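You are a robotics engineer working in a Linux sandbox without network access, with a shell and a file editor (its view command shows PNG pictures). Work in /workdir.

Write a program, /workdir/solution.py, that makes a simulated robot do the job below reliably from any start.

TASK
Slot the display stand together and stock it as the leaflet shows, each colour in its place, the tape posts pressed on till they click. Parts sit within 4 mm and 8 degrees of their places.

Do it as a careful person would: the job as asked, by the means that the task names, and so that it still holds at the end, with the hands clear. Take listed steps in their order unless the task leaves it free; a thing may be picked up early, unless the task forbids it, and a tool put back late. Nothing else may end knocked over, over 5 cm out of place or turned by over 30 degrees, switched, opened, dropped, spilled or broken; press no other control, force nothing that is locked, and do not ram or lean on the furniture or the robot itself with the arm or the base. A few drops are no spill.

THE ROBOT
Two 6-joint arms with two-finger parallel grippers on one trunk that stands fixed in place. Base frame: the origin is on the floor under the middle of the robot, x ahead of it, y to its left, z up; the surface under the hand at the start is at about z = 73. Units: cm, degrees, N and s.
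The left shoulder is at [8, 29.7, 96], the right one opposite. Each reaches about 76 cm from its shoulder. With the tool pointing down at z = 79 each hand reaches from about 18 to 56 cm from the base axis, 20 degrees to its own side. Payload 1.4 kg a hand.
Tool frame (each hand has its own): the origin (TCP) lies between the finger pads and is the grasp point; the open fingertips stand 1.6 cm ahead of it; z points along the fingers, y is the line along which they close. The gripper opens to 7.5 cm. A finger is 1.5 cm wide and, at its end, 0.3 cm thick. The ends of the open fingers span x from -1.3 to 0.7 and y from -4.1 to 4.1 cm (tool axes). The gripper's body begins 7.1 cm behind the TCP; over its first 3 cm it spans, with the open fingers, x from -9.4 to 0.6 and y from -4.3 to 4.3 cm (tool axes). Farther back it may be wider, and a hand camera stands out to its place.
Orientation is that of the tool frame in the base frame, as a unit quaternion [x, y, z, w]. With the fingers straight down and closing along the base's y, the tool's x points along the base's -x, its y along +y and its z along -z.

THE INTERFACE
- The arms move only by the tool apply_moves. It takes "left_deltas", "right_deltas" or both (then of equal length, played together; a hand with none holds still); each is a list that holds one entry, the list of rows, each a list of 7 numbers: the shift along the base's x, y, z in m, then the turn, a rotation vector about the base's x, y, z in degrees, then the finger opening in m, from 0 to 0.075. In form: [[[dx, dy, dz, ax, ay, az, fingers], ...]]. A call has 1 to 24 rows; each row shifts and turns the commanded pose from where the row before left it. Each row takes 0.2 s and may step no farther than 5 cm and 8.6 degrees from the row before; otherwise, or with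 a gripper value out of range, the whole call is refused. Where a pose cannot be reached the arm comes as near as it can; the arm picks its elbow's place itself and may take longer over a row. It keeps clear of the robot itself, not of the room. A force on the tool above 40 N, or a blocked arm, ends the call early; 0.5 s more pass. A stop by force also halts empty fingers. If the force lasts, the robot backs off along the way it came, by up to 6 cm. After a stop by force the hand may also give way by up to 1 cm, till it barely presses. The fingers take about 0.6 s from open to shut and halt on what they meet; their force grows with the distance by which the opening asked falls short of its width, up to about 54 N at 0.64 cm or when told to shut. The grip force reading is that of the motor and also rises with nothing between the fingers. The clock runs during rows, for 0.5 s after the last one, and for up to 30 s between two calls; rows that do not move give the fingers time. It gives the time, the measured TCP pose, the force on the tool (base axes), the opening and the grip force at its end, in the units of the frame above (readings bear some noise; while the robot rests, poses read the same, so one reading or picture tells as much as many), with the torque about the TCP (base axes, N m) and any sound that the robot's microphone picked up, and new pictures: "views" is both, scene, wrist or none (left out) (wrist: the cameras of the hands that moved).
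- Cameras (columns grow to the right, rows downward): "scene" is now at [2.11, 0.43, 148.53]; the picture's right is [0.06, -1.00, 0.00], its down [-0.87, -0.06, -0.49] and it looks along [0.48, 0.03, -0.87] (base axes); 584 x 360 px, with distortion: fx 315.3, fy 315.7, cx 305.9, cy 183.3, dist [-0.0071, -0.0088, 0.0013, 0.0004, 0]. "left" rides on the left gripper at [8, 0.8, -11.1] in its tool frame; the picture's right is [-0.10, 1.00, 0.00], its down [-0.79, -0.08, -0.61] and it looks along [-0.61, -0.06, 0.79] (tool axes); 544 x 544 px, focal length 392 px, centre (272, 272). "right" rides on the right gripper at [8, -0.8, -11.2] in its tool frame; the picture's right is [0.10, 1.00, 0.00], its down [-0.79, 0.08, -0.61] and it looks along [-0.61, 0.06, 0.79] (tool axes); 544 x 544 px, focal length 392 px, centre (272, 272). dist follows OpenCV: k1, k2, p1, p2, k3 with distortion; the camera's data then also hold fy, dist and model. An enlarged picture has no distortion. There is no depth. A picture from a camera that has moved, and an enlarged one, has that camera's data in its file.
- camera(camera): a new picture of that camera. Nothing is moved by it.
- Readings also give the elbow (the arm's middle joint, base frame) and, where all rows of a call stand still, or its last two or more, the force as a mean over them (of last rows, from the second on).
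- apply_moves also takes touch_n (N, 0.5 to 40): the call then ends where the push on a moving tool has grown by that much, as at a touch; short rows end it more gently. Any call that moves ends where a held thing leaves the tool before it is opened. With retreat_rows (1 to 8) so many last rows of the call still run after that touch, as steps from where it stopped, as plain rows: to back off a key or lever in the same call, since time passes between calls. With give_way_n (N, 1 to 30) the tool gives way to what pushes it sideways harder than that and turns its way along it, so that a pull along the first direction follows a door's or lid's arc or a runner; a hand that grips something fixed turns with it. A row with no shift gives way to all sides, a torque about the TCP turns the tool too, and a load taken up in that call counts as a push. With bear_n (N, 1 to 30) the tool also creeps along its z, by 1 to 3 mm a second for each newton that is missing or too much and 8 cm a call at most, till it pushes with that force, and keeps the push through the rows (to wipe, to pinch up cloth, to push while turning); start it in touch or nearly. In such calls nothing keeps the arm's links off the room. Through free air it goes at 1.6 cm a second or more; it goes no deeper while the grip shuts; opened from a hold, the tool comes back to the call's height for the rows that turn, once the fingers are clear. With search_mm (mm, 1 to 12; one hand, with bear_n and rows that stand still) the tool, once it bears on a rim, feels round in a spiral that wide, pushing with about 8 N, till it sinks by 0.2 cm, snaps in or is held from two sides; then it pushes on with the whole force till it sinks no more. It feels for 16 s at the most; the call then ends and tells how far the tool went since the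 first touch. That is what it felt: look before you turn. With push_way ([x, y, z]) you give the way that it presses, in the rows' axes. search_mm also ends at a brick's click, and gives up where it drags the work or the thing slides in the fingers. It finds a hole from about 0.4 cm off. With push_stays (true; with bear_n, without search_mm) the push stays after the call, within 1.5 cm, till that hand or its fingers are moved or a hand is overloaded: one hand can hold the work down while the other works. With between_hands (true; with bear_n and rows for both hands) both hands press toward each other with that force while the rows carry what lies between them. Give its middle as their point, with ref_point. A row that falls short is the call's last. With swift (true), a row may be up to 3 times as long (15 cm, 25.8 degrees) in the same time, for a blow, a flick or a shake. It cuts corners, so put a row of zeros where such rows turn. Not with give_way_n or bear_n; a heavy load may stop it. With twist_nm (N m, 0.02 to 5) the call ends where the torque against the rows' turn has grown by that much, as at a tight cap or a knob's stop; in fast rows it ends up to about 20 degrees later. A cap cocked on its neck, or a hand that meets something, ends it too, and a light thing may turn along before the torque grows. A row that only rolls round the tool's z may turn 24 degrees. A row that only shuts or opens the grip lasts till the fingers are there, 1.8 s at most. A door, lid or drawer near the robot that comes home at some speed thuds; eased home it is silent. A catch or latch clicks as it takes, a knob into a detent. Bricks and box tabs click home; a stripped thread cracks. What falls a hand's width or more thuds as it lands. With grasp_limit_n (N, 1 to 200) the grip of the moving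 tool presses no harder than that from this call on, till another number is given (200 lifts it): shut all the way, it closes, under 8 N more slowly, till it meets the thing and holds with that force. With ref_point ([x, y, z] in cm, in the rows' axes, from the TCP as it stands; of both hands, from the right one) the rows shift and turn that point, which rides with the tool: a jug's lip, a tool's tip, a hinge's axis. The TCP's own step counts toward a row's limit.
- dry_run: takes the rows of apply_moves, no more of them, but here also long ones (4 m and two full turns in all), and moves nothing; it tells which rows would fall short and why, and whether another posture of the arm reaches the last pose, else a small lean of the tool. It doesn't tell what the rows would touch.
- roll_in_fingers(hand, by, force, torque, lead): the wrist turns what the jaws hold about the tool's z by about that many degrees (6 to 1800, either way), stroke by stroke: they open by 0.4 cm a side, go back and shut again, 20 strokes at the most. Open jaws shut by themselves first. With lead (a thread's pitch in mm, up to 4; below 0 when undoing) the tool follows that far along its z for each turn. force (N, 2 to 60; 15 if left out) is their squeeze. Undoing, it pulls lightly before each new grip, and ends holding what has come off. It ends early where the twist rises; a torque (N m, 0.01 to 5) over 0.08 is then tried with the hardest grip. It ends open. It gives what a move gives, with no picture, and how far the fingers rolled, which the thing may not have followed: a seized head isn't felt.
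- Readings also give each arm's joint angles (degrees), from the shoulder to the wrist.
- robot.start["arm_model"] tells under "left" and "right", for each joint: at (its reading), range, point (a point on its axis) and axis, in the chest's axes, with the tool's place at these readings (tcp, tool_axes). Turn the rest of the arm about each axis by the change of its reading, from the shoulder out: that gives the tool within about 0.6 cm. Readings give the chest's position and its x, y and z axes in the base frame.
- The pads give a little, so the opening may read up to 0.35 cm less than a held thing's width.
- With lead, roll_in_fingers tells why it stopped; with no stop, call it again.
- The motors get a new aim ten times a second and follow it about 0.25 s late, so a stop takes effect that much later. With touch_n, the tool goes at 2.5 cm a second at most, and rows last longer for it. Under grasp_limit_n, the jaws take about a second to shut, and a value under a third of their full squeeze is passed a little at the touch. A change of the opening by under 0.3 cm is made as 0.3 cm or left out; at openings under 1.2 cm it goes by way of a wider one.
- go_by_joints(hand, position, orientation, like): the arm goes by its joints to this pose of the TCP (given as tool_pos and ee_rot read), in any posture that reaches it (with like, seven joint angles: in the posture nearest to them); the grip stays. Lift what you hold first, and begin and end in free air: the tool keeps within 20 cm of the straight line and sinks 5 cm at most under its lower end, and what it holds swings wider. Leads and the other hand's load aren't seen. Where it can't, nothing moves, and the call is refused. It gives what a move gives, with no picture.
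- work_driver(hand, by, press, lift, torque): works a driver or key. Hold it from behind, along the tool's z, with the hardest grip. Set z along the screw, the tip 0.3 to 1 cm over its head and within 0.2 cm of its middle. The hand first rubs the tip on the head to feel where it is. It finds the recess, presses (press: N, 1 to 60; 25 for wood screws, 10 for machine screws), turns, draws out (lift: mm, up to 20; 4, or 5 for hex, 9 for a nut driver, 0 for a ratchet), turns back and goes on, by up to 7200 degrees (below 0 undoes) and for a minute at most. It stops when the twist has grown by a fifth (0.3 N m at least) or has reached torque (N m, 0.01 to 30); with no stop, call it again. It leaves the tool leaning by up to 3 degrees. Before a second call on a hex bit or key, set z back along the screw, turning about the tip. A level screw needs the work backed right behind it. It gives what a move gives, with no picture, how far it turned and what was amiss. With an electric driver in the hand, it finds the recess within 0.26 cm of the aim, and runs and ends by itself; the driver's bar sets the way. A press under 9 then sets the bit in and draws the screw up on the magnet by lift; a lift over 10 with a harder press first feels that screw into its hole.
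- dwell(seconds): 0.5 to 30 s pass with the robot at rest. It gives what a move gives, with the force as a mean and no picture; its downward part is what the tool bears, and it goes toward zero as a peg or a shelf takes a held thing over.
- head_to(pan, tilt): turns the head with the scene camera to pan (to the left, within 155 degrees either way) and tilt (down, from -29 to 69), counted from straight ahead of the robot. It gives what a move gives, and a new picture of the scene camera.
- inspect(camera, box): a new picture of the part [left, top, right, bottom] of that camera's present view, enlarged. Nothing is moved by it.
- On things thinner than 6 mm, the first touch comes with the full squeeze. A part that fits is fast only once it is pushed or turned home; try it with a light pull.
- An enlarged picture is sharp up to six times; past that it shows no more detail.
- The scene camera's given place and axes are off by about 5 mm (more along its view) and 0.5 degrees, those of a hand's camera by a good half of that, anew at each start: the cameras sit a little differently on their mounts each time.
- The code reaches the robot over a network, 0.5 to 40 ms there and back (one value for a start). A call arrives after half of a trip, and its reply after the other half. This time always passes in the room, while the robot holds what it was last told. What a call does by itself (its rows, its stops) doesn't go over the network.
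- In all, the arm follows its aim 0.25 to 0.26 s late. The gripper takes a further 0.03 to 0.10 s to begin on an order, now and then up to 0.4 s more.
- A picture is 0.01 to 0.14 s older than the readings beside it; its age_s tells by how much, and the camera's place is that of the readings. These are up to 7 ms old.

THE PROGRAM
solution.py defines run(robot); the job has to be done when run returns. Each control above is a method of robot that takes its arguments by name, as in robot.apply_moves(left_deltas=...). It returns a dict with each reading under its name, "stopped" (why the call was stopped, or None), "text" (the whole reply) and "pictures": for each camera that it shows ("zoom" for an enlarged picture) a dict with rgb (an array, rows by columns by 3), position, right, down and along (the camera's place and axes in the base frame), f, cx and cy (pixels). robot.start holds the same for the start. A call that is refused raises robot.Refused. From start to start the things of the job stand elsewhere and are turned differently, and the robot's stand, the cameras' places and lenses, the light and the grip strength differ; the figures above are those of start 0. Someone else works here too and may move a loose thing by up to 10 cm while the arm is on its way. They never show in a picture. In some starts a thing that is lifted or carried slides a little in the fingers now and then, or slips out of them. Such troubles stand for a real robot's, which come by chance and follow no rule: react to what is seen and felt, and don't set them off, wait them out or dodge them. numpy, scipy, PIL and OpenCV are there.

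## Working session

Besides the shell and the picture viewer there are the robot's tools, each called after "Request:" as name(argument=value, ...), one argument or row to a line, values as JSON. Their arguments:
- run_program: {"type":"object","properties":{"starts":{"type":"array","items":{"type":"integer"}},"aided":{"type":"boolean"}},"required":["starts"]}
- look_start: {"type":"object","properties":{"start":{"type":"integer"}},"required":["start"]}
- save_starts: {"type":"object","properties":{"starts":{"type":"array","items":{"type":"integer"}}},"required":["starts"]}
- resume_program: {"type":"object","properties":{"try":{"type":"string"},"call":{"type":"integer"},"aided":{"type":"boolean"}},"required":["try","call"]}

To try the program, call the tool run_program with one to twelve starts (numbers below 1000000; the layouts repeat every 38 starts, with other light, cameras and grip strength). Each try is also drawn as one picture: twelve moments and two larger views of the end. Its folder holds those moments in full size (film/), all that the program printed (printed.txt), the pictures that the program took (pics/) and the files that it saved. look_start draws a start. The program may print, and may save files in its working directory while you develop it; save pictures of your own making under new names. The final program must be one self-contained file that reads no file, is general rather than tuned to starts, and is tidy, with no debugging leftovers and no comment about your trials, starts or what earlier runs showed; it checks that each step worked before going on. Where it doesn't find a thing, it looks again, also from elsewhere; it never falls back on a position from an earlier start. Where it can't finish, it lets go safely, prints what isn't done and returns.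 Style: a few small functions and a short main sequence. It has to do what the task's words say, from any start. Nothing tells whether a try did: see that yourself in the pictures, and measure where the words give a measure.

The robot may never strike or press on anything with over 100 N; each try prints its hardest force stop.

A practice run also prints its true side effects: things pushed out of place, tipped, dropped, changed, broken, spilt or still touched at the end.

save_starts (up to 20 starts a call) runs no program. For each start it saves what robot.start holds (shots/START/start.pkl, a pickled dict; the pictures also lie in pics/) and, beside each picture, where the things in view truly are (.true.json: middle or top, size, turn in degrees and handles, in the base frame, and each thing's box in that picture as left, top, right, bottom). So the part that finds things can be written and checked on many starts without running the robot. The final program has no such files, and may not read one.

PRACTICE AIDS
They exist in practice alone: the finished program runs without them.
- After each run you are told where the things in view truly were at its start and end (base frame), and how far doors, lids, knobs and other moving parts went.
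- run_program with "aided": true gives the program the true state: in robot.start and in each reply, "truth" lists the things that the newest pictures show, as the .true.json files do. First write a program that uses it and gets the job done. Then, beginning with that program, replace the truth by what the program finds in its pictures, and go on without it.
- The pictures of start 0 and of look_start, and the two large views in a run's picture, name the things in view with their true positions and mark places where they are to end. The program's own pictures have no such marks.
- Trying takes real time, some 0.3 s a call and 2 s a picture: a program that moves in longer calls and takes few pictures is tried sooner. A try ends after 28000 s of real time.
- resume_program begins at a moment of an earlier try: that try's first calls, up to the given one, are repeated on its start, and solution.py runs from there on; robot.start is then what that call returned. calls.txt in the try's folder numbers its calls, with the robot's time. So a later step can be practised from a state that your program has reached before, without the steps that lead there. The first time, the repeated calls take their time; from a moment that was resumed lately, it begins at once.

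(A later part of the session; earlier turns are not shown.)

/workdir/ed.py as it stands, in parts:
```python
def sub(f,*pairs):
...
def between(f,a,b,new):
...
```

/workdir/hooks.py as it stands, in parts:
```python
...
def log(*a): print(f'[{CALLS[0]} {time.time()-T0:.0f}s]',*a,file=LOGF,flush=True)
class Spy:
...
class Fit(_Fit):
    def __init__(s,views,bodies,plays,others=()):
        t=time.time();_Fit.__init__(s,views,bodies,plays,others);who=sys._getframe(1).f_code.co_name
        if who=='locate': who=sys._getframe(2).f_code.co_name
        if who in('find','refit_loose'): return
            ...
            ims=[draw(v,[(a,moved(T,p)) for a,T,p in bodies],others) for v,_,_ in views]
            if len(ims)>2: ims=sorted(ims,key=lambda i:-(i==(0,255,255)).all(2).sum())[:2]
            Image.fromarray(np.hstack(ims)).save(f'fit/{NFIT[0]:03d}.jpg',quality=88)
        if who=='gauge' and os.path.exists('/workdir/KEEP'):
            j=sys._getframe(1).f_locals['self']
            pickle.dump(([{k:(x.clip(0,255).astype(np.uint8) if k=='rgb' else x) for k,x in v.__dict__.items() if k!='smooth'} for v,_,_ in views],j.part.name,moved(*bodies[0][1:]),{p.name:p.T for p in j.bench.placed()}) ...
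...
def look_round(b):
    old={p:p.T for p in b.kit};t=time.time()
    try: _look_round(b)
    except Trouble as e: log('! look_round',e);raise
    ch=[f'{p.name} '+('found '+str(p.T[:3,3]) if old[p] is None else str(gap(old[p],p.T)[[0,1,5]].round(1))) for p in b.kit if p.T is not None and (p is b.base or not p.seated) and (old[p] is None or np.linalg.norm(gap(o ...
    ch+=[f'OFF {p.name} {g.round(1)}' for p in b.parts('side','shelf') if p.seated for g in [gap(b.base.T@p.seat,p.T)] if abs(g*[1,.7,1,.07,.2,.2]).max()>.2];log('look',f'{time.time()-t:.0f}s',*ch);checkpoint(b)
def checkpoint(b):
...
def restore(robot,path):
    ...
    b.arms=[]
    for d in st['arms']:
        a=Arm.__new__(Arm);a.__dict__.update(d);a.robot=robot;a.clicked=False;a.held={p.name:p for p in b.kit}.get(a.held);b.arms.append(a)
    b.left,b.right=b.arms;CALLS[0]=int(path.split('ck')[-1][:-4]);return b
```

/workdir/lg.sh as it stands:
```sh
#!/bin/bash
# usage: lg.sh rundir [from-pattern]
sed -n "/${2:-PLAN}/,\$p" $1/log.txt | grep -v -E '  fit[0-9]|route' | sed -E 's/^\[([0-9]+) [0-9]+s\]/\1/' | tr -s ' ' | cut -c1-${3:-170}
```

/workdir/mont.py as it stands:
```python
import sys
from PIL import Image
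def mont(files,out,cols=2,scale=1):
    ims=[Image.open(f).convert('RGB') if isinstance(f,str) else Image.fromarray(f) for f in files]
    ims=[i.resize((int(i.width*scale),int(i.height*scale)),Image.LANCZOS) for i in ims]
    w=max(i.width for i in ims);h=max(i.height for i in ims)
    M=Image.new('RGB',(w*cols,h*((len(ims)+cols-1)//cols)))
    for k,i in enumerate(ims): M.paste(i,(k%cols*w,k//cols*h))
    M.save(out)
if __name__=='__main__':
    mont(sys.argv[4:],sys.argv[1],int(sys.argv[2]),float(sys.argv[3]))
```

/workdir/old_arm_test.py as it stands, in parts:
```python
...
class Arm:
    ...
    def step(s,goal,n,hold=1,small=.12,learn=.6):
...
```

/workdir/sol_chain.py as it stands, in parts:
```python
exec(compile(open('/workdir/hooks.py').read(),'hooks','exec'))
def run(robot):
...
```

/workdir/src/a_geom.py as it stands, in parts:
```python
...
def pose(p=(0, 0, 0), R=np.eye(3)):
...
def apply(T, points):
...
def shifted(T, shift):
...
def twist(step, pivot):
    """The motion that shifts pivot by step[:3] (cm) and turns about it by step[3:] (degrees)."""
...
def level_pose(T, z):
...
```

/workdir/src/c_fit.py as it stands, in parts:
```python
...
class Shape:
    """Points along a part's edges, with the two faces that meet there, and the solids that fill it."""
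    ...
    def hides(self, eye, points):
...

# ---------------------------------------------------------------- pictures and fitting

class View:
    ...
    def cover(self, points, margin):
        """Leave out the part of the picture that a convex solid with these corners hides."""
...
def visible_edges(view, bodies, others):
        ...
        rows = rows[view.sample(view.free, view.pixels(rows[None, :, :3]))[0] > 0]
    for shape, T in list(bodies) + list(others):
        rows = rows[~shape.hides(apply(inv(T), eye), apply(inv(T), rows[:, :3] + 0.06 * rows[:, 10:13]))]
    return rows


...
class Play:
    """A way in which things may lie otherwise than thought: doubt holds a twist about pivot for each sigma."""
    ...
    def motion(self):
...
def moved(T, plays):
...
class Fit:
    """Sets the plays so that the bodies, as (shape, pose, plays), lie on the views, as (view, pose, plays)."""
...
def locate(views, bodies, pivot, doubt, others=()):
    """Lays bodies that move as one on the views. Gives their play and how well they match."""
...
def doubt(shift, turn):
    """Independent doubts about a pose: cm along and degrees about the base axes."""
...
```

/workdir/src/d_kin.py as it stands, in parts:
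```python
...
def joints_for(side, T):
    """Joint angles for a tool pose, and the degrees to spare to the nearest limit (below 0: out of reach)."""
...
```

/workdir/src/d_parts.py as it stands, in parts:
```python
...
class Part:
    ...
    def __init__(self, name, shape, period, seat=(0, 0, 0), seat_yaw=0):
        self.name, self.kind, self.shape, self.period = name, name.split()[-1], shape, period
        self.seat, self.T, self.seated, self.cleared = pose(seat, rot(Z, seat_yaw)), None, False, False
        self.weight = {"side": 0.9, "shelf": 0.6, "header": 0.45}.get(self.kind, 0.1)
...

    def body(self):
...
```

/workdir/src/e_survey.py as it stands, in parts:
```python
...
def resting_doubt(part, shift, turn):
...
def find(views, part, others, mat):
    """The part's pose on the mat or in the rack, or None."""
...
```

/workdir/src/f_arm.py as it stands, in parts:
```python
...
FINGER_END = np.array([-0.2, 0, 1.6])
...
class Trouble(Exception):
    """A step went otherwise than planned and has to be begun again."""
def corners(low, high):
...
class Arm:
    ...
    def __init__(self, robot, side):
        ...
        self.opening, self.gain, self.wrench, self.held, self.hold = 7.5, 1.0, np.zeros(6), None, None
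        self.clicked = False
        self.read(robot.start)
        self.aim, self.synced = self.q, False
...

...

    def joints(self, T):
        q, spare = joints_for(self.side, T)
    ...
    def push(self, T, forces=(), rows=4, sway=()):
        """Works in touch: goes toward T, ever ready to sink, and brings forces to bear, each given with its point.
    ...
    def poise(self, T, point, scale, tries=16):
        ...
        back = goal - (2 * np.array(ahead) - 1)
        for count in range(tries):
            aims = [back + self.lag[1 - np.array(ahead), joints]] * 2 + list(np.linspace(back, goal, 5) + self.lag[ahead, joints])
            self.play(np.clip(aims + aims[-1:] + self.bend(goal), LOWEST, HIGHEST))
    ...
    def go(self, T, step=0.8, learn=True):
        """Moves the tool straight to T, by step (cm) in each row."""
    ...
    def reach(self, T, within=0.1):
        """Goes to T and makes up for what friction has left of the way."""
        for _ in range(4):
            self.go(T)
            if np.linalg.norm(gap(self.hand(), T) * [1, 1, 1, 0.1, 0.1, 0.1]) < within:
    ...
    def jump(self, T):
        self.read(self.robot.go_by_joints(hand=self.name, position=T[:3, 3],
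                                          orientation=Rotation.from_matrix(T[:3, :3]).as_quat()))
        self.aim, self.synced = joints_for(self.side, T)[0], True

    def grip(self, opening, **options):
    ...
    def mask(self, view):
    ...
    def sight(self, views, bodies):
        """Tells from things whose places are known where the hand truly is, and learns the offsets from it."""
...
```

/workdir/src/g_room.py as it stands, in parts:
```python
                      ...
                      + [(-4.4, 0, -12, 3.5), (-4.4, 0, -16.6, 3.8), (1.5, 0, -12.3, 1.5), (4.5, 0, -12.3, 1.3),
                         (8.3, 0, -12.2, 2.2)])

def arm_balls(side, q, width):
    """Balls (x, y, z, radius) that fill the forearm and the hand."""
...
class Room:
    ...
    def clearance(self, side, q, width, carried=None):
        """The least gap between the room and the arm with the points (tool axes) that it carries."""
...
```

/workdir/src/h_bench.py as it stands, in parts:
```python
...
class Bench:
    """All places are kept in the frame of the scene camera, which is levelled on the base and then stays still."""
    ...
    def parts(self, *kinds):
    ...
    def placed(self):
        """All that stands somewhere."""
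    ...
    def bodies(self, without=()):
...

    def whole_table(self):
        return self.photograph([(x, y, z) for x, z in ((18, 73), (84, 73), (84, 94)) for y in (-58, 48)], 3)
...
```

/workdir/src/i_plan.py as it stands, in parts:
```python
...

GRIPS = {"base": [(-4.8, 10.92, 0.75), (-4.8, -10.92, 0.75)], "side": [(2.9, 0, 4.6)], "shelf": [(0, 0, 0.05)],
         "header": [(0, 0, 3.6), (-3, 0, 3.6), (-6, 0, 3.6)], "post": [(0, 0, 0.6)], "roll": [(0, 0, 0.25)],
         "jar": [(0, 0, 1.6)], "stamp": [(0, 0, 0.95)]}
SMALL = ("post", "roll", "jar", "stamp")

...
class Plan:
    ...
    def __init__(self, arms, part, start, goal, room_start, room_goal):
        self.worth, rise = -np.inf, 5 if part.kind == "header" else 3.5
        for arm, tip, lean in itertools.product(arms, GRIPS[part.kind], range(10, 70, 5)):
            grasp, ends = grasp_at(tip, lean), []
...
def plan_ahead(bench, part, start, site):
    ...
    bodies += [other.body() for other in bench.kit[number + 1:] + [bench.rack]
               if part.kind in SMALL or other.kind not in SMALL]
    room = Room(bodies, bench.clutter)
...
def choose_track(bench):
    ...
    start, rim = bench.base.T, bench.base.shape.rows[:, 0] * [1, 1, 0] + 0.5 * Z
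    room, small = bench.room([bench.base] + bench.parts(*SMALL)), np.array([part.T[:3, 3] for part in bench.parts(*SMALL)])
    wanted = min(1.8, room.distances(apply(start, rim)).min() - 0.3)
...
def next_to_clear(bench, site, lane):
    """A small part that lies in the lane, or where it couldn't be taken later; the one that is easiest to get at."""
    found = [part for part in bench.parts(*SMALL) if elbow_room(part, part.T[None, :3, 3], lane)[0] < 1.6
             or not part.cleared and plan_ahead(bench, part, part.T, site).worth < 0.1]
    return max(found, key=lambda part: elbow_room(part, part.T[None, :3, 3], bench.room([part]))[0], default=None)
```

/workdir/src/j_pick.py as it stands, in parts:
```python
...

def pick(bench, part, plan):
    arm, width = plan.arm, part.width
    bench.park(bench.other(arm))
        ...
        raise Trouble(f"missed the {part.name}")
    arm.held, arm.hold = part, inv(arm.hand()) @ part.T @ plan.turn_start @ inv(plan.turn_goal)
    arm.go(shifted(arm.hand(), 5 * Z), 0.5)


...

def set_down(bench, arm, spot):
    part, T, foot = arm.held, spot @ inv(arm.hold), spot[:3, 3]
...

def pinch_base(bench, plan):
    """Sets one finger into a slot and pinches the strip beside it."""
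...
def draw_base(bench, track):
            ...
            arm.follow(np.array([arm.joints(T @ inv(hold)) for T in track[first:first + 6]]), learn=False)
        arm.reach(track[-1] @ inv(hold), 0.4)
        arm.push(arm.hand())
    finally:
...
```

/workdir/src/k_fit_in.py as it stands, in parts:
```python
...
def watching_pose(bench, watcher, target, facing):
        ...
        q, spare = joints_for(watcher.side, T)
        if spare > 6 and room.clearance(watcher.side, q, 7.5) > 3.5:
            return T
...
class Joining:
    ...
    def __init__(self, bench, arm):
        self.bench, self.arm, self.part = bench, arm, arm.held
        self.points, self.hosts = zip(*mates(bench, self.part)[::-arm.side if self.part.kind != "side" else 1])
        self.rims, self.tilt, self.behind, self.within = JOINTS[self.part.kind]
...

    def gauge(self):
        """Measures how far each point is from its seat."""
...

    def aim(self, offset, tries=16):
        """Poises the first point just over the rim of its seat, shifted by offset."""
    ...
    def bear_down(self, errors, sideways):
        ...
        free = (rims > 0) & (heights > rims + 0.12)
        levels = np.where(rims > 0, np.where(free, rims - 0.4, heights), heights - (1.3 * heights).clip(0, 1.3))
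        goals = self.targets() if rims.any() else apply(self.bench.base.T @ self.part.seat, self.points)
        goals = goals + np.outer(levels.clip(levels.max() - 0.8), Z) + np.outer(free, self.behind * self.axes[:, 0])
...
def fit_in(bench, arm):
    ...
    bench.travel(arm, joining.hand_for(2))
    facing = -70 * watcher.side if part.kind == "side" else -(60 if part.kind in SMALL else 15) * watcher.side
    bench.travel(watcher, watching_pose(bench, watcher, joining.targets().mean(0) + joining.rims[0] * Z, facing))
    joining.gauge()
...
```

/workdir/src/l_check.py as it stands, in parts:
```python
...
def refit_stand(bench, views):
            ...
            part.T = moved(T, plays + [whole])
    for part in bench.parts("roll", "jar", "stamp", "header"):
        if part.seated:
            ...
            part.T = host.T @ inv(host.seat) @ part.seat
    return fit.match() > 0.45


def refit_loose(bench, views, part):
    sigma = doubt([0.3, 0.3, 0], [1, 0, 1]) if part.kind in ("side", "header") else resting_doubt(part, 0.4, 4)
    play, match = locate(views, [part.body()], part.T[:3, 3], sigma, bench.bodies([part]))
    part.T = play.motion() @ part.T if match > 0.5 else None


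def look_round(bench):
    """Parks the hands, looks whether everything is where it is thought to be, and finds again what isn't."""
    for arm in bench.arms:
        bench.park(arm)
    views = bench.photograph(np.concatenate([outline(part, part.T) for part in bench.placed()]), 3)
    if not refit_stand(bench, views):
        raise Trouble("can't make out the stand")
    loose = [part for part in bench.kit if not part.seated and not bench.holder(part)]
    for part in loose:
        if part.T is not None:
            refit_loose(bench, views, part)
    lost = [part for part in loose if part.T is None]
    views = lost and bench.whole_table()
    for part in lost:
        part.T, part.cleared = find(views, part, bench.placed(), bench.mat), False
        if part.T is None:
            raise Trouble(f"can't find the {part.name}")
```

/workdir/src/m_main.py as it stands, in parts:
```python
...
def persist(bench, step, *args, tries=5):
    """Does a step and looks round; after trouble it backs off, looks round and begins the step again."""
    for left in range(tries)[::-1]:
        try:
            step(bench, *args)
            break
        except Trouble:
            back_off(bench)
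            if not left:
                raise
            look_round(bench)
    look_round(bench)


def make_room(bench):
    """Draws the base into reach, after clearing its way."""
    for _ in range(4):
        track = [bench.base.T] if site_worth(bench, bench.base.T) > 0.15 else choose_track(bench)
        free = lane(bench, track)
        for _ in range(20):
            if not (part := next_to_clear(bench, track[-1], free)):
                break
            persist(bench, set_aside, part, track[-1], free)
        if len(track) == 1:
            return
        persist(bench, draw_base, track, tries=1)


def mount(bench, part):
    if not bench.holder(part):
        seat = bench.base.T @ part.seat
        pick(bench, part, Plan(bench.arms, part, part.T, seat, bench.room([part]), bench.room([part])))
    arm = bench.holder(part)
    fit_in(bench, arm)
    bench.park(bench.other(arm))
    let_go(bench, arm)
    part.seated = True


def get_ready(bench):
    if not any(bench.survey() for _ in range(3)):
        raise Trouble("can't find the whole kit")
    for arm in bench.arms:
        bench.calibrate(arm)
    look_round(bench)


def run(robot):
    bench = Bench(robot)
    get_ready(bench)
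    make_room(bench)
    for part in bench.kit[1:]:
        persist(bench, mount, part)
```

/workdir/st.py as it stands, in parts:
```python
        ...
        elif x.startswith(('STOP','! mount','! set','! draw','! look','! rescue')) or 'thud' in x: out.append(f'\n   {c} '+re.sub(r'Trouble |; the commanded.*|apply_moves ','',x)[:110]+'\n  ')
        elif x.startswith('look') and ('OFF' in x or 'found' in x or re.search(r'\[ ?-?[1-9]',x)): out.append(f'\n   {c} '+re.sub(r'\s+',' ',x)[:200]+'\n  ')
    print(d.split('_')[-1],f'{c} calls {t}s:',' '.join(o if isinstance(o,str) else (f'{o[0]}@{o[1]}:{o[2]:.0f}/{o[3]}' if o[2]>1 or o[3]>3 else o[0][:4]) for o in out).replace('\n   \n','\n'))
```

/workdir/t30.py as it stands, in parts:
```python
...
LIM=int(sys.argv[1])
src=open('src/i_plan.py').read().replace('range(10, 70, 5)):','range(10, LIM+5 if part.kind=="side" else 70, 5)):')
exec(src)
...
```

View /workdir/pics/a.png

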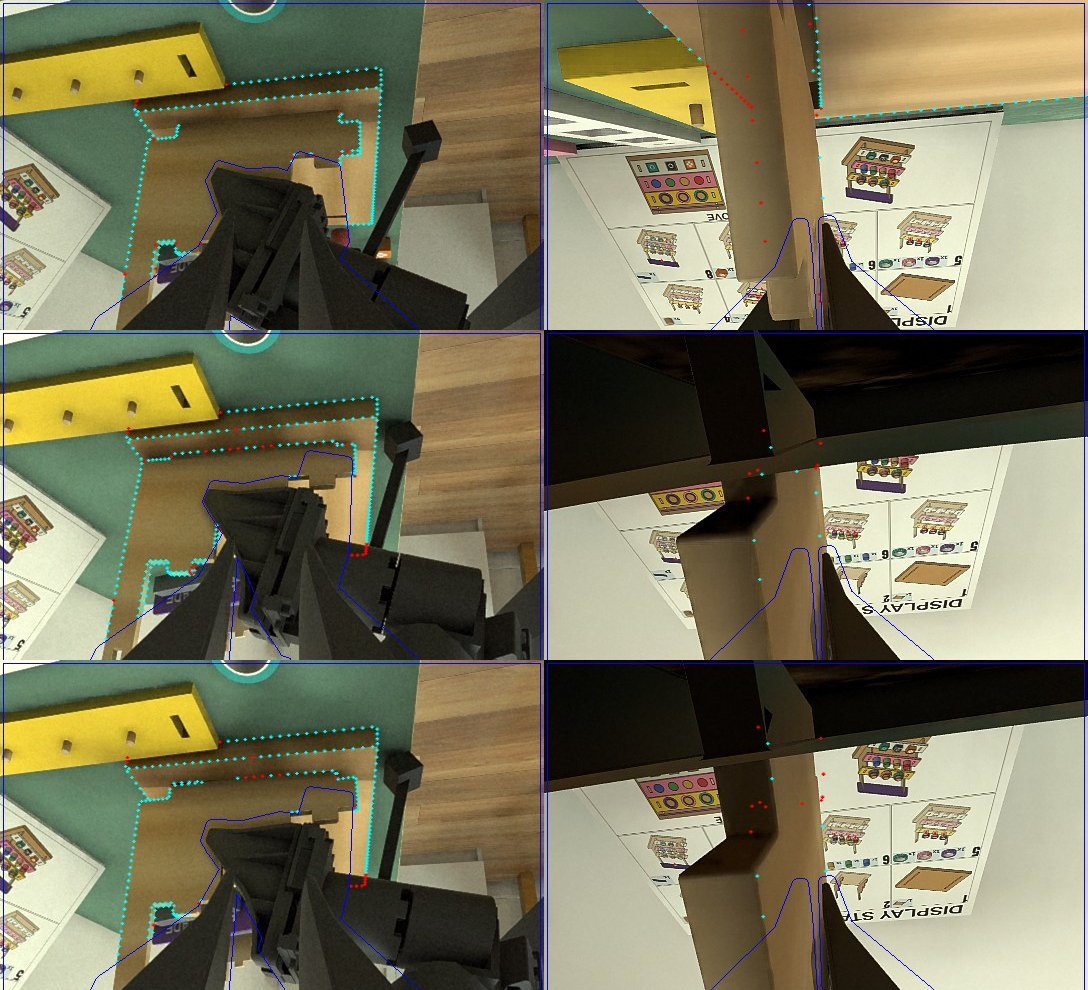

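```bash
cd /workdir; cat ed.py
python3 - <<'EOF'
from ed import *
# deck as an occluder
sub('src/c_fit.py','''    for shape, T in list(bodies) + list(others):
        rows =''','''    for shape, T in list(bodies) + list(others) + [(DECK, np.eye(4))]:
        rows =''')
sub('src/c_fit.py','''# ---------------------------------------------------------------- pictures and fitting
''','''DECK = Shape((40, 40, 40), 1)  # the robot's own deck, which hides the table's front from a hand camera above it
DECK.boxes = [[(-20, -44, 0), (17, 44, 85.7)]]


# ---------------------------------------------------------------- pictures and fitting
''')
# grasps
sub('src/i_plan.py','"side": [(2.9, 0, 4.6)]','"side": [(0.5, 0, 4.6), (0.5, 0, 5.9)]',
 'range(10, 70, 5)):','range(20 if part.kind == "side" else 10, 70, 5)):')
sub('src/g_room.py','''(8.3, 0, -12.2, 2.2)]''','''(8.3, 0, -12.2, 2.6)]''')
# hold
sub('src/f_arm.py','''        self.clicked = False
        self.read''','''        self.clicked, self.meant = False, None
        self.read''',
'''    def joints(self, T):''','''    def clamped(self, hold):
        """The nearest hold that the pads allow: against the one that was meant, the part can only slide between them."""
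        return twist(gap(np.eye(4), hold @ inv(self.meant)) * [1, 0, 1, 0, 1, 0], np.zeros(3)) @ self.meant

    def joints(self, T):''')
sub('src/j_pick.py','''    arm.held, arm.hold = part, inv(arm.hand()) @ part.T @ plan.turn_start @ inv(plan.turn_goal)
''','''    arm.held, arm.meant = part, inv(plan.turn_goal @ plan.grasp)
    arm.hold = arm.clamped(inv(arm.hand()) @ grasp @ arm.meant)
''',
'''        arm.reach(track[-1] @ inv(hold), 0.4)
''','''        goal = track[-1] @ inv(hold)
        for _ in range(3):
            goal = twist(0.9 * gap(arm.hand(), track[-1] @ inv(hold)) * [1, 1, 0, 0, 0, 1], goal[:3, 3]) @ goal
            arm.go(goal, learn=False)
''')
between('src/k_fit_in.py','    def gauge(self):','    def aim(self','''    def pictures(self):
        """Views of the watching hand, of the holding hand and, for a big part, of the scene camera."""
        small, views = self.part.kind in SMALL, []
        for camera in self.cameras:
            views.append(camera.view(self.targets() + corners([-4] * 3, [4] * 3) if small else None))
            self.arm.mask(views[-1])
        return views if small else views + [self.bench.glance(apply(self.arm.hand() @ self.arm.hold, self.part.high * Z / 2))]

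    def lay_on(self, views, scale, turned):
        """Fits the stand, the hands and the held part to the views. Gives the match and a function that adopts the fit."""
        arm, bench, stand = self.arm, self.bench, stand_in_play(self.bench, scale)
        read = [camera.hand() @ inv(camera.local) for camera in self.cameras]
        hands = [Play(T[:3, 3], camera.doubt(0.2 * scale), camera.hand() @ inv(T)) for camera, T in zip(self.cameras, read)]
        lying = read[1] @ twist(np.r_[0, 0, 0, turned * Y], FINGER_END) @ arm.clamped(arm.hold)
        sigma = doubt([0.15 * scale ** 1.5, 0.05, 0.15 * scale ** 1.5], [0.8, 1.5 * scale, 0.8])
        hold = Play(read[1][:3, 3], np.kron(np.eye(2), read[1][:3, :3]) @ sigma)
        slid = Play(bench.base.T[:3, 3], resting_doubt(bench.base, 0.15 * scale, 0.4 * scale))
        joints = [plays[0] for host, (_, _, plays) in stand.items() if host.kind in ("side", "shelf")]
        eyes = [(T @ camera.mount, [hand]) for T, camera, hand in zip(read, self.cameras, hands)] + [(bench.eye.T, [slid])]
        fit = Fit([(view, *eye) for view, eye in zip(views, eyes)], [(self.part.shape, lying, [hold, hands[1]]), *stand.values()],
                  [hands[0], slid, *joints, hands[1], hold], [other.body() for other in bench.placed() if other not in stand])

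        def adopt():
            for camera, T, hand in zip(self.cameras, read, hands):
                camera.local = inv(T) @ hand.motion() @ T
            for host, (_, T, plays) in stand.items():
                host.T = moved(T, plays)
            arm.hold = inv(read[1]) @ hold.motion() @ lying
        return min(fit.match(0) + 0.1, fit.match(*range(1, len(stand) + 1))), adopt

    def gauge(self):
        """Measures how far each point is from its seat; the search widens if the part has slid in the fingers."""
        views, best = self.pictures(), (0.55, None)
        for scale, turned in ((1, 0), (3, 0), (3, 10), (3, -10), (3, 22), (3, -22)):
            match, adopt = self.lay_on(views, scale, turned)
            best = (match + 0.05, adopt) if match > best[0] else best
            if best[0] > 0.75:
                break
        if not best[1]:
            raise Trouble(f"can't see the {self.part.name} over the stand")
        best[1]()
        return self.places() - self.targets()

''')
sub('src/k_fit_in.py','''        self.bench, self.arm, self.part = bench, arm, arm.held
''','''        self.bench, self.arm, self.part, self.cameras = bench, arm, arm.held, (bench.other(arm), arm)
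''',
'''heights - (1.3 * heights).clip(0, 1.3))''','''heights - (1.3 * heights).clip(0, 1.3))
        levels = np.maximum(levels, heights - 0.25 + (levels - heights)[rims.argmax()]) if rims.any() else levels''',
'''    facing = -70 * watcher.side if part.kind == "side" else -(60 if part.kind in SMALL else 15) * watcher.side
''','''    facing = -(70 if part.kind == "side" else 60 if part.kind in SMALL else 15) * watcher.side + 20 * part.tries * RNG.normal()
    part.tries += 1
''',
'''        if spare > 6 and room.clearance(watcher.side, q, 7.5) > 3.5:''','''        hidden = DECK.hides((T @ watcher.mount)[:3, 3], target[None] - [2, 0, 2])[0]
        if spare > 6 and not hidden and room.clearance(watcher.side, q, 7.5) > 3.5:''')
sub('src/d_parts.py','''self.seat, self.T, self.seated, self.cleared = pose(seat, rot(Z, seat_yaw)), None, False, False''','''self.seat, self.T, self.seated, self.cleared, self.tries = pose(seat, rot(Z, seat_yaw)), None, False, False, 0''')
sub('src/h_bench.py','''    def whole_table(self):''','''    def glance(self, point):
        """One enlarged picture round a point, with the arms masked."""
        view = self.photograph([point], 4)[0]
        for ball in np.concatenate([arm_balls(arm.side, arm.q, arm.width) for arm in self.arms]):
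            view.cover(ball[:3] + corners(-np.ones(3), np.ones(3)) * 0.8 * ball[3], 4)
        return view

    def whole_table(self):''')
sub('src/m_main.py','''    for _ in range(4):
        track = [bench.base.T] if site_worth(bench, bench.base.T) > 0.15 else choose_track(bench)''','''    for enough in (0.2, 0.05, 0.0, -0.1):
        track = [bench.base.T] if site_worth(bench, bench.base.T) > enough else choose_track(bench)''')
sub('hooks.py',"if who=='locate'","if who in('locate','lay_on')","j=sys._getframe(1).f_locals['self']","j=sys._getframe(2).f_locals['self']",
"if len(ims)>2: ims=sorted","if who=='gauge': ims=[np.pad(i,((0,544-len(i)),(0,0),(0,0))) for i in ims]\n            elif len(ims)>2: ims=sorted",
"a.clicked=False;","a.clicked=False;a.meant=d.get('meant',a.hold);",
"""rot {gap(j.bench.base.T@j.part.seat,P)[3:]} \"""","""rot {gap(j.bench.base.T@j.part.seat,P)[3:].round(1)} slid {gap(np.eye(4),j.arm.hold@inv(j.arm.meant))[[0,2,4]].round(1)} \"""")
EOF
python3 - <<'EOF'
from PIL import Image
import glob
print(Image.open(sorted(glob.glob('/workdir/runs/039_start32/pics/*zoom.png'))[0]).size)
EOF
grep -n "def draw" -A14 dev.py; ls runs/039_start32/ck*; ls runs/039_start21/ck* runs/039_start3/ck*
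```

```text
def sub(f,*pairs):
    f='/workdir/'+f;s=open(f).read()
    for a,b in zip(pairs[::2],pairs[1::2]):
        assert a in s,(f,a[:70])
        s=s.replace(a,b)
    open(f,'w').write(s)
def between(f,a,b,new):
    f='/workdir/'+f;s=open(f).read();i=s.index(a);j=s.index(b,i+1) if b else len(s);open(f,'w').write(s[:i]+new+s[j:])
(584, 359)
8:def draw(view,bodies,others=(),scale=1):
9-    im=cv2.resize(view.rgb.clip(0,255).astype(np.uint8),None,fx=scale,fy=scale,interpolation=cv2.INTER_CUBIC)
10-    rows=visible_edges(view,bodies,others)
11-    if len(rows):
12-        w,o=edge_search(view,rows,3)
13-        ok=(w*(abs(o)<1.3)).max(1)>.25
14-        for p,k in zip((view.pixels(rows[:,:3])+.5)*scale-.5,ok):
15-            cv2.circle(im,tuple(np.rint(p*8).astype(int)),8,(0,255,255) if k else (255,0,0),-1,cv2.LINE_AA,3)
16-    cs,_=cv2.findContours(cv2.resize(view.free,None,fx=scale,fy=scale),cv2.RETR_LIST,cv2.CHAIN_APPROX_SIMPLE)
17-    cv2.drawContours(im,cs,-1,(0,0,255),1)
18-    return im
19-def rect(view,o,u,v,w,h,ppc=40,grid=True):
20-    a,b=np.meshgrid(np.arange(int(w*ppc))/ppc,np.arange(int(h*ppc))/ppc)
21-    im=view.sample(view.rgb,view.pixels(np.array(o)+a[...,None]*np.array(u)+b[...,None]*np.array(v))).clip(0,255).astype(np.uint8)
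22-    if grid:
runs/039_start32/ck107.pkl
runs/039_start32/ck130.pkl
runs/039_start32/ck154.pkl
runs/039_start32/ck174.pkl
runs/039_start32/ck196.pkl
runs/039_start32/ck219.pkl
runs/039_start32/ck33.pkl
runs/039_start32/ck365.pkl
runs/039_start32/ck538.pkl
runs/039_start32/ck560.pkl
runs/039_start32/ck582.pkl
runs/039_start32/ck59.pkl
runs/039_start32/ck82.pkl
runs/039_start21/ck114.pkl
runs/039_start21/ck163.pkl
runs/039_start21/ck187.pkl
runs/039_start21/ck201.pkl
runs/039_start21/ck215.pkl
runs/039_start21/ck229.pkl
runs/039_start21/ck34.pkl
runs/039_start21/ck54.pkl
runs/039_start21/ck87.pkl
runs/039_start3/ck107.pkl
runs/039_start3/ck128.pkl
runs/039_start3/ck148.pkl
runs/039_start3/ck175.pkl
runs/039_start3/ck199.pkl
runs/039_start3/ck241.pkl
runs/039_start3/ck285.pkl
runs/039_start3/ck316.pkl
runs/039_start3/ck336.pkl
runs/039_start3/ck356.pkl
runs/039_start3/ck37.pkl
runs/039_start3/ck394.pkl
runs/039_start3/ck61.pkl
runs/039_start3/ck85.pkl
```

```bash
cd /workdir; cat > sol_chain.py <<'EOF'
exec(compile(open('/workdir/hooks.py').read(),'hooks','exec'))
def run(robot):
    if os.path.exists('/workdir/RESUME'): b=restore(Spy(robot),open('/workdir/RESUME').read().strip())
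    else:
        b=Bench(Spy(robot));get_ready(b)
    if not b.kit[1].seated: make_room(b)
    n=int(open('/workdir/STOP').read()) if os.path.exists('/workdir/STOP') else 99
    for part in b.kit[1:n+1]:
        if not part.seated: persist(b,mount,part)
EOF
cp sol_chain.py solution.py; echo 3 > STOP; echo /workdir/runs/039_start32/ck219.pkl > RESUME
```

```text
(no output)
```

Request:
resume_program(
  try="039_start32",
  call=219,
)

```text
start 32: the program ran to its end; ended at 687 s after 165 calls; force stops 0; side effects: none; picture: runs/040_start32/film.png
truly, at the start (base frame, cm): stand base middle [56.5, -5.5, 73.9], turned -90.0 degrees; stepped side middle [58.0, 23.2, 83.5], turned -70.0 degrees; stepped side middle [59.8, 18.5, 83.5], turned -70.0 degrees; header sign middle [61.0, 13.6, 76.4], turned 20.0 degrees; stand shelf middle [56.2, -31.0, 73.5], turned 0.0 degrees; stand shelf middle [55.9, -40.9, 73.5], turned -11.0 degrees; stand shelf middle [56.0, -22.6, 74.0], turned -2.0 degrees; washi tape roll middle [40.3, -20.6, 73.7], turned -77.0 degrees; flower stamp middle [32.5, 6.4, 74.2], turned -111.0 degrees; washi tape roll middle [38.6, -44.3, 73.7], turned 69.0 degrees; flower stamp middle [37.8, 19.7, 74.2], turned -109.0 degrees; washi tape roll middle [37.2, -13.0, 73.7], turned -61.0 degrees; flower stamp middle [42.8, 25.2, 74.2], turned -16.0 degrees; glitter jar middle [38.7, 11.7, 74.9], turned -158.0 degrees; glitter jar middle [40.7, 5.7, 74.9], turned -73.0 degrees; glitter jar middle [36.6, -6.5, 74.9], turned -138.0 degrees
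truly, at the end (base frame, cm): stand base middle [43.3, -6.8, 73.9], turned -93.0 degrees; stepped side middle [44.4, 2.6, 83.5], turned -93.0 degrees; stepped side middle [43.3, -16.4, 83.5], turned -93.0 degrees; header sign middle [61.0, 13.6, 76.4], turned 20.0 degrees; stand shelf middle [37.3, -6.5, 78.0], turned 87.0 degrees; stand shelf middle [55.9, -40.9, 73.5], turned -11.0 degrees; stand shelf middle [56.0, -22.6, 74.0], turned -2.0 degrees; washi tape roll middle [39.9, -27.1, 73.7], turned -92.0 degrees; flower stamp middle [32.9, 15.9, 74.2], turned -89.0 degrees; washi tape roll middle [38.6, -44.3, 73.7], turned 69.0 degrees; flower stamp middle [37.8, 19.7, 74.2], turned -109.0 degrees; washi tape roll middle [33.6, -40.0, 73.7], turned 89.0 degrees; flower stamp middle [42.8, 25.2, 74.2], turned -16.0 degrees; glitter jar middle [38.7, 11.7, 74.9], turned -158.0 degrees; glitter jar middle [37.3, 27.5, 74.9], turned -133.0 degrees; glitter jar middle [32.6, -45.9, 74.9], turned 161.0 degrees
```

```bash
cd /workdir; ./lg.sh runs/040_start32 'mount right side' 200 | head -70
```

```text
219 > mount right side
219 > pick right side
229 < pick left worth 0.93 lean 55 width 0.52
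229 > fit_in left
236 < gauge 3 #3 m0.88 [[0.04, 0.11, 3.45], [0.01, 0.02, 4.19]] rot [-0.2 -3.1 -0.4] slid [-0.2 0. -0.2] 
238 < aim 1 [[0.18, -0.25, 1.99], [0.16, -0.26, 2.7]]
241 < gauge 3 #4 m0.90 [[-0.08, -0.33, 1.96], [-0.1, -0.4, 2.64]] rot [-0.3 -2.9 -0.3] slid [-0.2 0. -0.3] 
251 < aim 10 [[0.1, -0.21, 1.76], [0.09, -0.2, 2.34]]
255 < gauge 3 #5 m0.91 [[-0.08, 0.02, 1.18], [-0.09, 0.05, 1.55]] rot [ 0.5 -1.6 0.1] slid [-0.2 0. 0.2] 
256 < bear_down 1 F=0.0 [[-0.16, 0.08, 0.01], [-0.16, 0.03, 0.13]]
259 < gauge 3 #6 m0.88 [[-0.04, 0.0, 0.06], [-0.04, 0.02, 0.25]] rot [-0.1 -0.8 0.1] slid [-0.3 0.1 0. ] 
260 < bear_down 1 F=0.0 [[-0.04, -0.03, -0.02], [-0.04, -0.01, 0.16]]
263 < gauge 3 #7 m0.90 [[-0.02, 0.01, 0.02], [-0.02, 0.01, 0.18]] rot [-0.1 -0.7 0. ] slid [-0.2 0. 0.1] 
265 < bear_down 2 F=1.4 [[0.05, -0.05, -0.0], [0.05, -0.05, 0.16]]
268 < gauge 3 #8 m0.89 [[0.04, -0.04, 0.02], [0.04, -0.03, 0.14]] rot [-0.3 -0.5 0. ] slid [-0.2 -0. 0.4] 
279 look 6s OFF right side [-0. -0. -0. -3.1 0.1 -0. ]
279 > mount left side
279 > pick left side
290 < pick left worth 1.07 lean 25 width 0.52
290 > fit_in left
297 < gauge 3 #12 m0.88 [[0.05, -0.35, 3.3], [0.04, -0.35, 4.0]] rot [-0.3 -3. -0. ] slid [-0.2 -0. -0.4] 
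300 < aim 2 [[0.09, -0.04, 1.62], [0.08, -0.06, 2.18]]
303 < gauge 3 #13 m0.85 [[-0.06, 0.04, 1.53], [-0.08, 0.01, 2.1]] rot [ 0.1 -2.4 -0.1] slid [-0.2 -0. -0.5] 
309 < aim 6 [[0.22, -0.16, 1.68], [0.21, -0.13, 2.27]]
313 < gauge 3 #14 m0.88 [[-0.05, 0.06, 1.05], [-0.05, 0.1, 1.41]] rot [ 0.6 -1.6 0.2] slid [-0.2 -0. -0.4] 
314 < bear_down 1 F=0.0 [[-0.16, -0.03, -0.02], [-0.17, -0.04, 0.45]]
317 < gauge 3 #15 m0.87 [[-0.02, 0.02, 0.01], [-0.03, 0.05, 0.54]] rot [ 0.1 -2.2 0.1] slid [-0.2 -0. -0.4] 
318 < bear_down 1 F=0.0 [[0.01, 0.04, -0.01], [0.01, 0.03, 0.05]]
321 < gauge 3 #16 m0.87 [[-0.03, 0.01, -0.01], [-0.03, -0.03, 0.05]] rot [ 0. -0.3 -0.2] slid [-0.2 -0. -0.3] 
330 look 4s OFF right side [-0. -0. -0. -3.1 0.1 -0. ] OFF left side [ 0. -0. -0. -3.1 0.1 0. ]
330 > mount white shelf
330 > pick white shelf
338 < pick right worth 1.11 lean 15 width 4.9
338 > fit_in right
347 < gauge 3 #20 m0.87 [[-0.91, -0.27, 2.56], [-0.54, -0.3, 2.75]] rot [ 0.7 -0.1 -0.9] slid [-0. -0. -0.3] right side[ 0. -2.9 0.5] left side[ 0.1 -3. 0.4]
350 < aim 2 [[0.18, 0.16, 1.53], [0.27, 0.14, 1.9]]
353 < gauge 3 #21 m0.88 [[0.04, 0.28, 1.51], [0.04, 0.27, 1.88]] rot [ 1.2 -0.2 0.1] slid [-0. -0. -0.3] right side[ 0.1 -3.1 0.2] left side[ 0.1 -3. 0.3]
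361 < aim 8 [[0.11, 0.14, 1.47], [0.14, 0.12, 1.8]]
365 < gauge 3 #22 m0.87 [[-0.05, 0.04, 0.83], [-0.04, -0.1, 0.97]] rot [0.6 1. 0.1] slid [-0. -0. -0.3] right side[ 0. -1.2 0.3] left side[ 0.1 -3.4 0.5]
366 < bear_down 1 F=0.0 [[-0.13, -0.02, 0.09], [-0.12, -0.16, 0.24]]
369 < gauge 3 #23 m0.88 [[-0.14, 0.07, 0.1], [-0.03, 0.04, 0.28]] rot [ 0.5 1. -0.1] slid [-0. -0. -0.3] right side[0.1 0.1 0.1] left side[0. 0.1 0.1]
370 < bear_down 1 F=0.0 [[-0.17, -0.04, -0.04], [-0.04, -0.07, 0.02]]
373 < gauge 3 #24 m0.88 [[-0.13, 0.05, 0.06], [-0.04, -0.04, 0.04]] rot [-0. 1.2 -0.2] slid [-0. -0. -0.1] right side[0.1 1. 0.1] left side[0.1 0.3 0.1]
384 look 4s
```

```bash
cd /workdir; python3 mont.py pics/a.png 1 0.75 runs/040_start32/fit/005.jpg runs/040_start32/fit/022.jpg
```

```text
(no output)
```

View /workdir/pics/a.png

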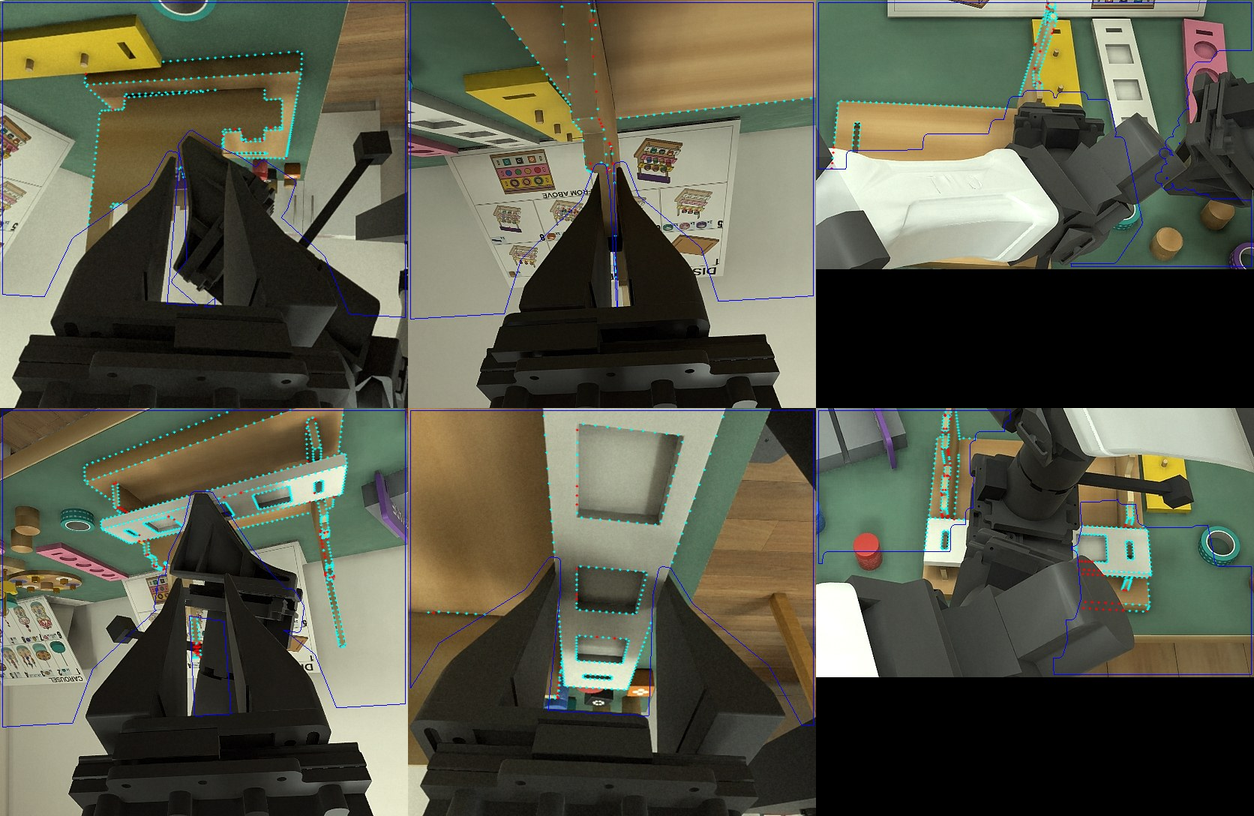

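```bash
cd /workdir; rm -f RESUME STOP; python3 - <<'EOF'
from ed import *
between('src/m_main.py','def make_room',None,'''def make_room(bench):
    """Draws the base into reach, after clearing its way."""
    for enough in (0.2, 0.05, 0.0, -0.1):
        track = [bench.base.T] if site_worth(bench, bench.base.T) > enough else choose_track(bench)
        free = lane(bench, track)
        for _ in range(20):
            if not (part := next_to_clear(bench, track[-1], free)):
                break
            persist(bench, set_aside, part, track[-1], free)
        if len(track) == 1:
            return
        persist(bench, draw_base, track, tries=2)


def mount(bench, part):
    """Takes a part and fits it; a grasp with which that has failed twice is given up for a new one."""
    if bench.holder(part) and part.tries % 2 == 0 and part.kind not in UPRIGHT:
        set_down(bench, bench.holder(part))
    if not bench.holder(part):
        if part.T is None:
            raise Trouble(f"can't find the {part.name}")
        room = bench.room([part])
        pick(bench, part, Plan(bench.arms, part, part.T, bench.base.T @ part.seat, room, room))
    arm = bench.holder(part)
    fit_in(bench, arm)
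    bench.park(bench.other(arm))
    let_go(bench, arm)
    part.seated = True


def get_ready(bench):
    if not any(bench.survey() for _ in range(3)):
        raise Trouble("can't find the whole kit")
    for arm in bench.arms:
        bench.calibrate(arm)
    look_round(bench)


def assemble(bench):
    for _ in range(len(bench.kit) + 6):
        if part := next((part for part in bench.kit if not part.seated), None):
            persist(bench, mount, part)


def withdraw(bench):
    """Puts back what a hand still holds, and takes both hands out of the way."""
    for arm in bench.arms:
        with contextlib.suppress(Trouble):
            if arm.held:
                set_down(bench, arm)
            bench.park(arm)


def run(robot):
    bench = Bench(robot)
    try:
        get_ready(bench)
        make_room(bench)
        assemble(bench)
    except Trouble as trouble:
        print("Stopped:", trouble)
        withdraw(bench)
    left = [part.name for part in bench.kit if not part.seated]
    print("Not done: " + ", ".join(left) if left else "The stand is assembled and stocked.")
''')
sub('src/i_plan.py','SMALL = ("post", "roll", "jar", "stamp")','SMALL, UPRIGHT = ("post", "roll", "jar", "stamp"), ("side", "header")',
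'''               if part.kind in SMALL or other.kind not in SMALL]''','''               if other.T is not None and (part.kind in SMALL or other.kind not in SMALL)]''',
'''    found = [part for part in bench.parts(*SMALL) if elbow_room(part, part.T[None, :3, 3], lane)[0] < 1.6
             or not part.cleared and plan_ahead(bench, part, part.T, site).worth < 0.1]''','''    found = [part for part in bench.placed() if part.kind in SMALL and (
        elbow_room(part, part.T[None, :3, 3], lane)[0] < 1.6 or not part.cleared and plan_ahead(bench, part, part.T, site).worth < 0.1)]''',
'''np.array([part.T[:3, 3] for part in bench.parts(*SMALL)])''','''np.array([part.T[:3, 3] for part in bench.placed() if part.kind in SMALL])''')
between('src/j_pick.py','def set_down','def pinch_base','''def set_down(bench, arm):
    """Puts the held part at its place on the table."""
    part, spot = arm.held, arm.held.T
    T = spot @ inv(arm.hold)
    bench.travel(arm, shifted(T, 4.5 * Z))
    arm.sight([arm.view()], bench.bodies())
    arm.reach(shifted(T, (3 if part.kind in UPRIGHT else 1) * Z), 0.3)
    arm.push(shifted(T, -0.2 * Z), [(spot[:3, 3], -1.5 * Z)])
    let_go(bench, arm)
    part.T = level_pose(part.T, spot[2, 3])


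def set_aside(bench, part, site, lane):
    if not bench.holder(part) and part.T is not None:
        plan, spot = plan_aside(bench, part, site, lane)
        pick(bench, part, plan, spot)
    if bench.holder(part):
        set_down(bench, bench.holder(part))
        part.cleared = True


''')
sub('src/j_pick.py','''def pick(bench, part, plan):
''','''def pick(bench, part, plan, spot=None):
    """Takes a part up. While it is held, its T is the place where it would be put down: spot, or where it lay."""
''','''    arm.go(shifted(arm.hand(), 5 * Z), 0.5)
''','''    part.T = part.T @ plan.turn_start @ inv(plan.turn_goal) if spot is None else spot
    arm.go(shifted(arm.hand(), 5 * Z), 0.5)
''')
sub('src/f_arm.py','''        self.read(self.robot.go_by_joints(hand=self.name, position=T[:3, 3],
                                          orientation=Rotation.from_matrix(T[:3, :3]).as_quat()))
        self.aim, self.synced = joints_for(self.side, T)[0], True
''','''        """Sets the commanded pose outright, since it isn't known at the start or after a stop."""
        with contextlib.suppress(self.robot.Refused):
            self.read(self.robot.go_by_joints(hand=self.name, position=T[:3, 3],
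                                              orientation=Rotation.from_matrix(T[:3, :3]).as_quat()))
            self.aim, self.synced = joints_for(self.side, T)[0], True
''')
between('src/l_check.py','    for part in bench.parts("roll", "jar"',None,'''    return fit.match() > 0.45


def refit_loose(bench, views, part):
    sigma = doubt([0.3, 0.3, 0], [1, 0, 1]) if part.kind in UPRIGHT else resting_doubt(part, 0.4, 4)
    play, match = locate(views, [part.body()], part.T[:3, 3], sigma, bench.bodies([part]))
    part.T = play.motion() @ part.T if match > 0.5 else None


def check_stock(bench, views):
    """Sees whether all that was put on the stand still sits in its place."""
    stock = [part for part in bench.parts("roll", "jar", "stamp", "header") if part.seated]
    for part in stock:
        host = mates(bench, part)[0][1]
        part.T = host.T @ inv(host.seat) @ part.seat
    for part in stock:
        seat = part.T
        refit_loose(bench, views, part)
        part.seated = part.T is not None and np.linalg.norm(gap(seat, part.T)[:2]) < 0.45


def look_round(bench):
    """Parks the hands, looks whether everything is where it is thought to be, and finds again what isn't."""
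    for arm in bench.arms:
        bench.park(arm)
    views = bench.photograph(np.concatenate([outline(part, part.T) for part in bench.placed()]), 3)
    if not refit_stand(bench, views):
        raise Trouble("can't make out the stand")
    for part in bench.placed():
        if not part.seated and part is not bench.rack:
            refit_loose(bench, views, part)
    check_stock(bench, views)
    lost = [part for part in bench.kit if part.T is None]
    views = lost and bench.whole_table()
    for part in lost:
        part.T, part.cleared = find(views, part, bench.placed(), bench.mat), False
''')
sub('hooks.py',"log('look',","ch+=[f'LOST {p.name}' for p in b.kit if p.T is None]+[f'UNSEATED {p.name}' for p in was if not p.seated]+[f'stock {max([np.linalg.norm(gap(mates(b,p)[0][1].T@inv(mates(b,p)[0][1].seat)@p.seat,p.T)[:2]) for p in b.kit[9:] if p.seated],default=0):.2f}'];log('look',",
"old={p:p.T for p in b.kit};","old={p:p.T for p in b.kit};was=[p for p in b.kit if p.seated];",
"if p.T is not None and (p is b.base or not p.seated)","if p.T is not None and not b.holder(p) and (p is b.base or not p.seated)",
"if abs(g*[1,.7,1,.07,.2,.2]).max()>.2","if abs(g*[1,.3,1,.04,.2,.2]).max()>.2")
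sub('st.py',"('OFF' in x or 'found' in x or","('OFF' in x or 'found' in x or 'LOST' in x or 'UNSEA' in x or")
EOF
cat > sol_chain.py <<'EOF'
exec(compile(open('/workdir/hooks.py').read(),'hooks','exec'))
_run=run
def run(robot):
    if not os.path.exists('/workdir/RESUME'): return _run(Spy(robot))
    b=restore(Spy(robot),open('/workdir/RESUME').read().strip())
    if not b.kit[1].seated: make_room(b)
    n=int(open('/workdir/STOP').read()) if os.path.exists('/workdir/STOP') else 99
    for part in b.kit[1:n+1]:
        if not part.seated: persist(b,mount,part)
EOF
cp sol_chain.py solution.py; python3 -c "
exec(open('hooks.py').read())"; rm -rf fit text.txt log.txt; grep -n "def set_aside" -B3 -A8 src/j_pick.py | head -30
```

```text
62-    part.T = level_pose(part.T, spot[2, 3])
63-
64-
65:def set_aside(bench, part, site, lane):
66-    if not bench.holder(part) and part.T is not None:
67-        plan, spot = plan_aside(bench, part, site, lane)
68-        pick(bench, part, plan, spot)
69-    if bench.holder(part):
70-        set_down(bench, bench.holder(part))
71-        part.cleared = True
72-
73-
```

```bash
cd /workdir; python3 - <<'EOF'
from ed import *
between('src/m_main.py','    for left in range(tries)','def make_room','''    for _ in range(tries):
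        try:
            step(bench, *args)
            return look_round(bench)
        except Trouble as trouble:
            last = trouble
        back_off(bench)
        look_round(bench)
    raise last


''')
sub('src/m_main.py','''        persist(bench, draw_base, track, tries=2)''','''        with contextlib.suppress(Trouble):
            persist(bench, draw_base, track, tries=1)''')
sub('src/m_main.py','''            step(bench, *args)
            return look_round(bench)
''','''            step(bench, *args)
            break
''','''        except Trouble as trouble:
            last = trouble
        back_off(bench)
        look_round(bench)
    raise last
''','''        except Trouble:
            back_off(bench)
            if count == tries - 1:
                raise
        finally:
            look_round(bench)
''','''    for _ in range(tries):
        try:''','''    for count in range(tries):
        try:''')
EOF
sed -n 14,30p src/m_main.py
```

```text
def persist(bench, step, *args, tries=5):
    """Does a step and looks round; after trouble it backs off, looks round and begins the step again."""
    for count in range(tries):
        try:
            step(bench, *args)
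            break
        except Trouble:
            back_off(bench)
            if count == tries - 1:
                raise
        finally:
            look_round(bench)


def make_room(bench):
    """Draws the base into reach, after clearing its way."""
```

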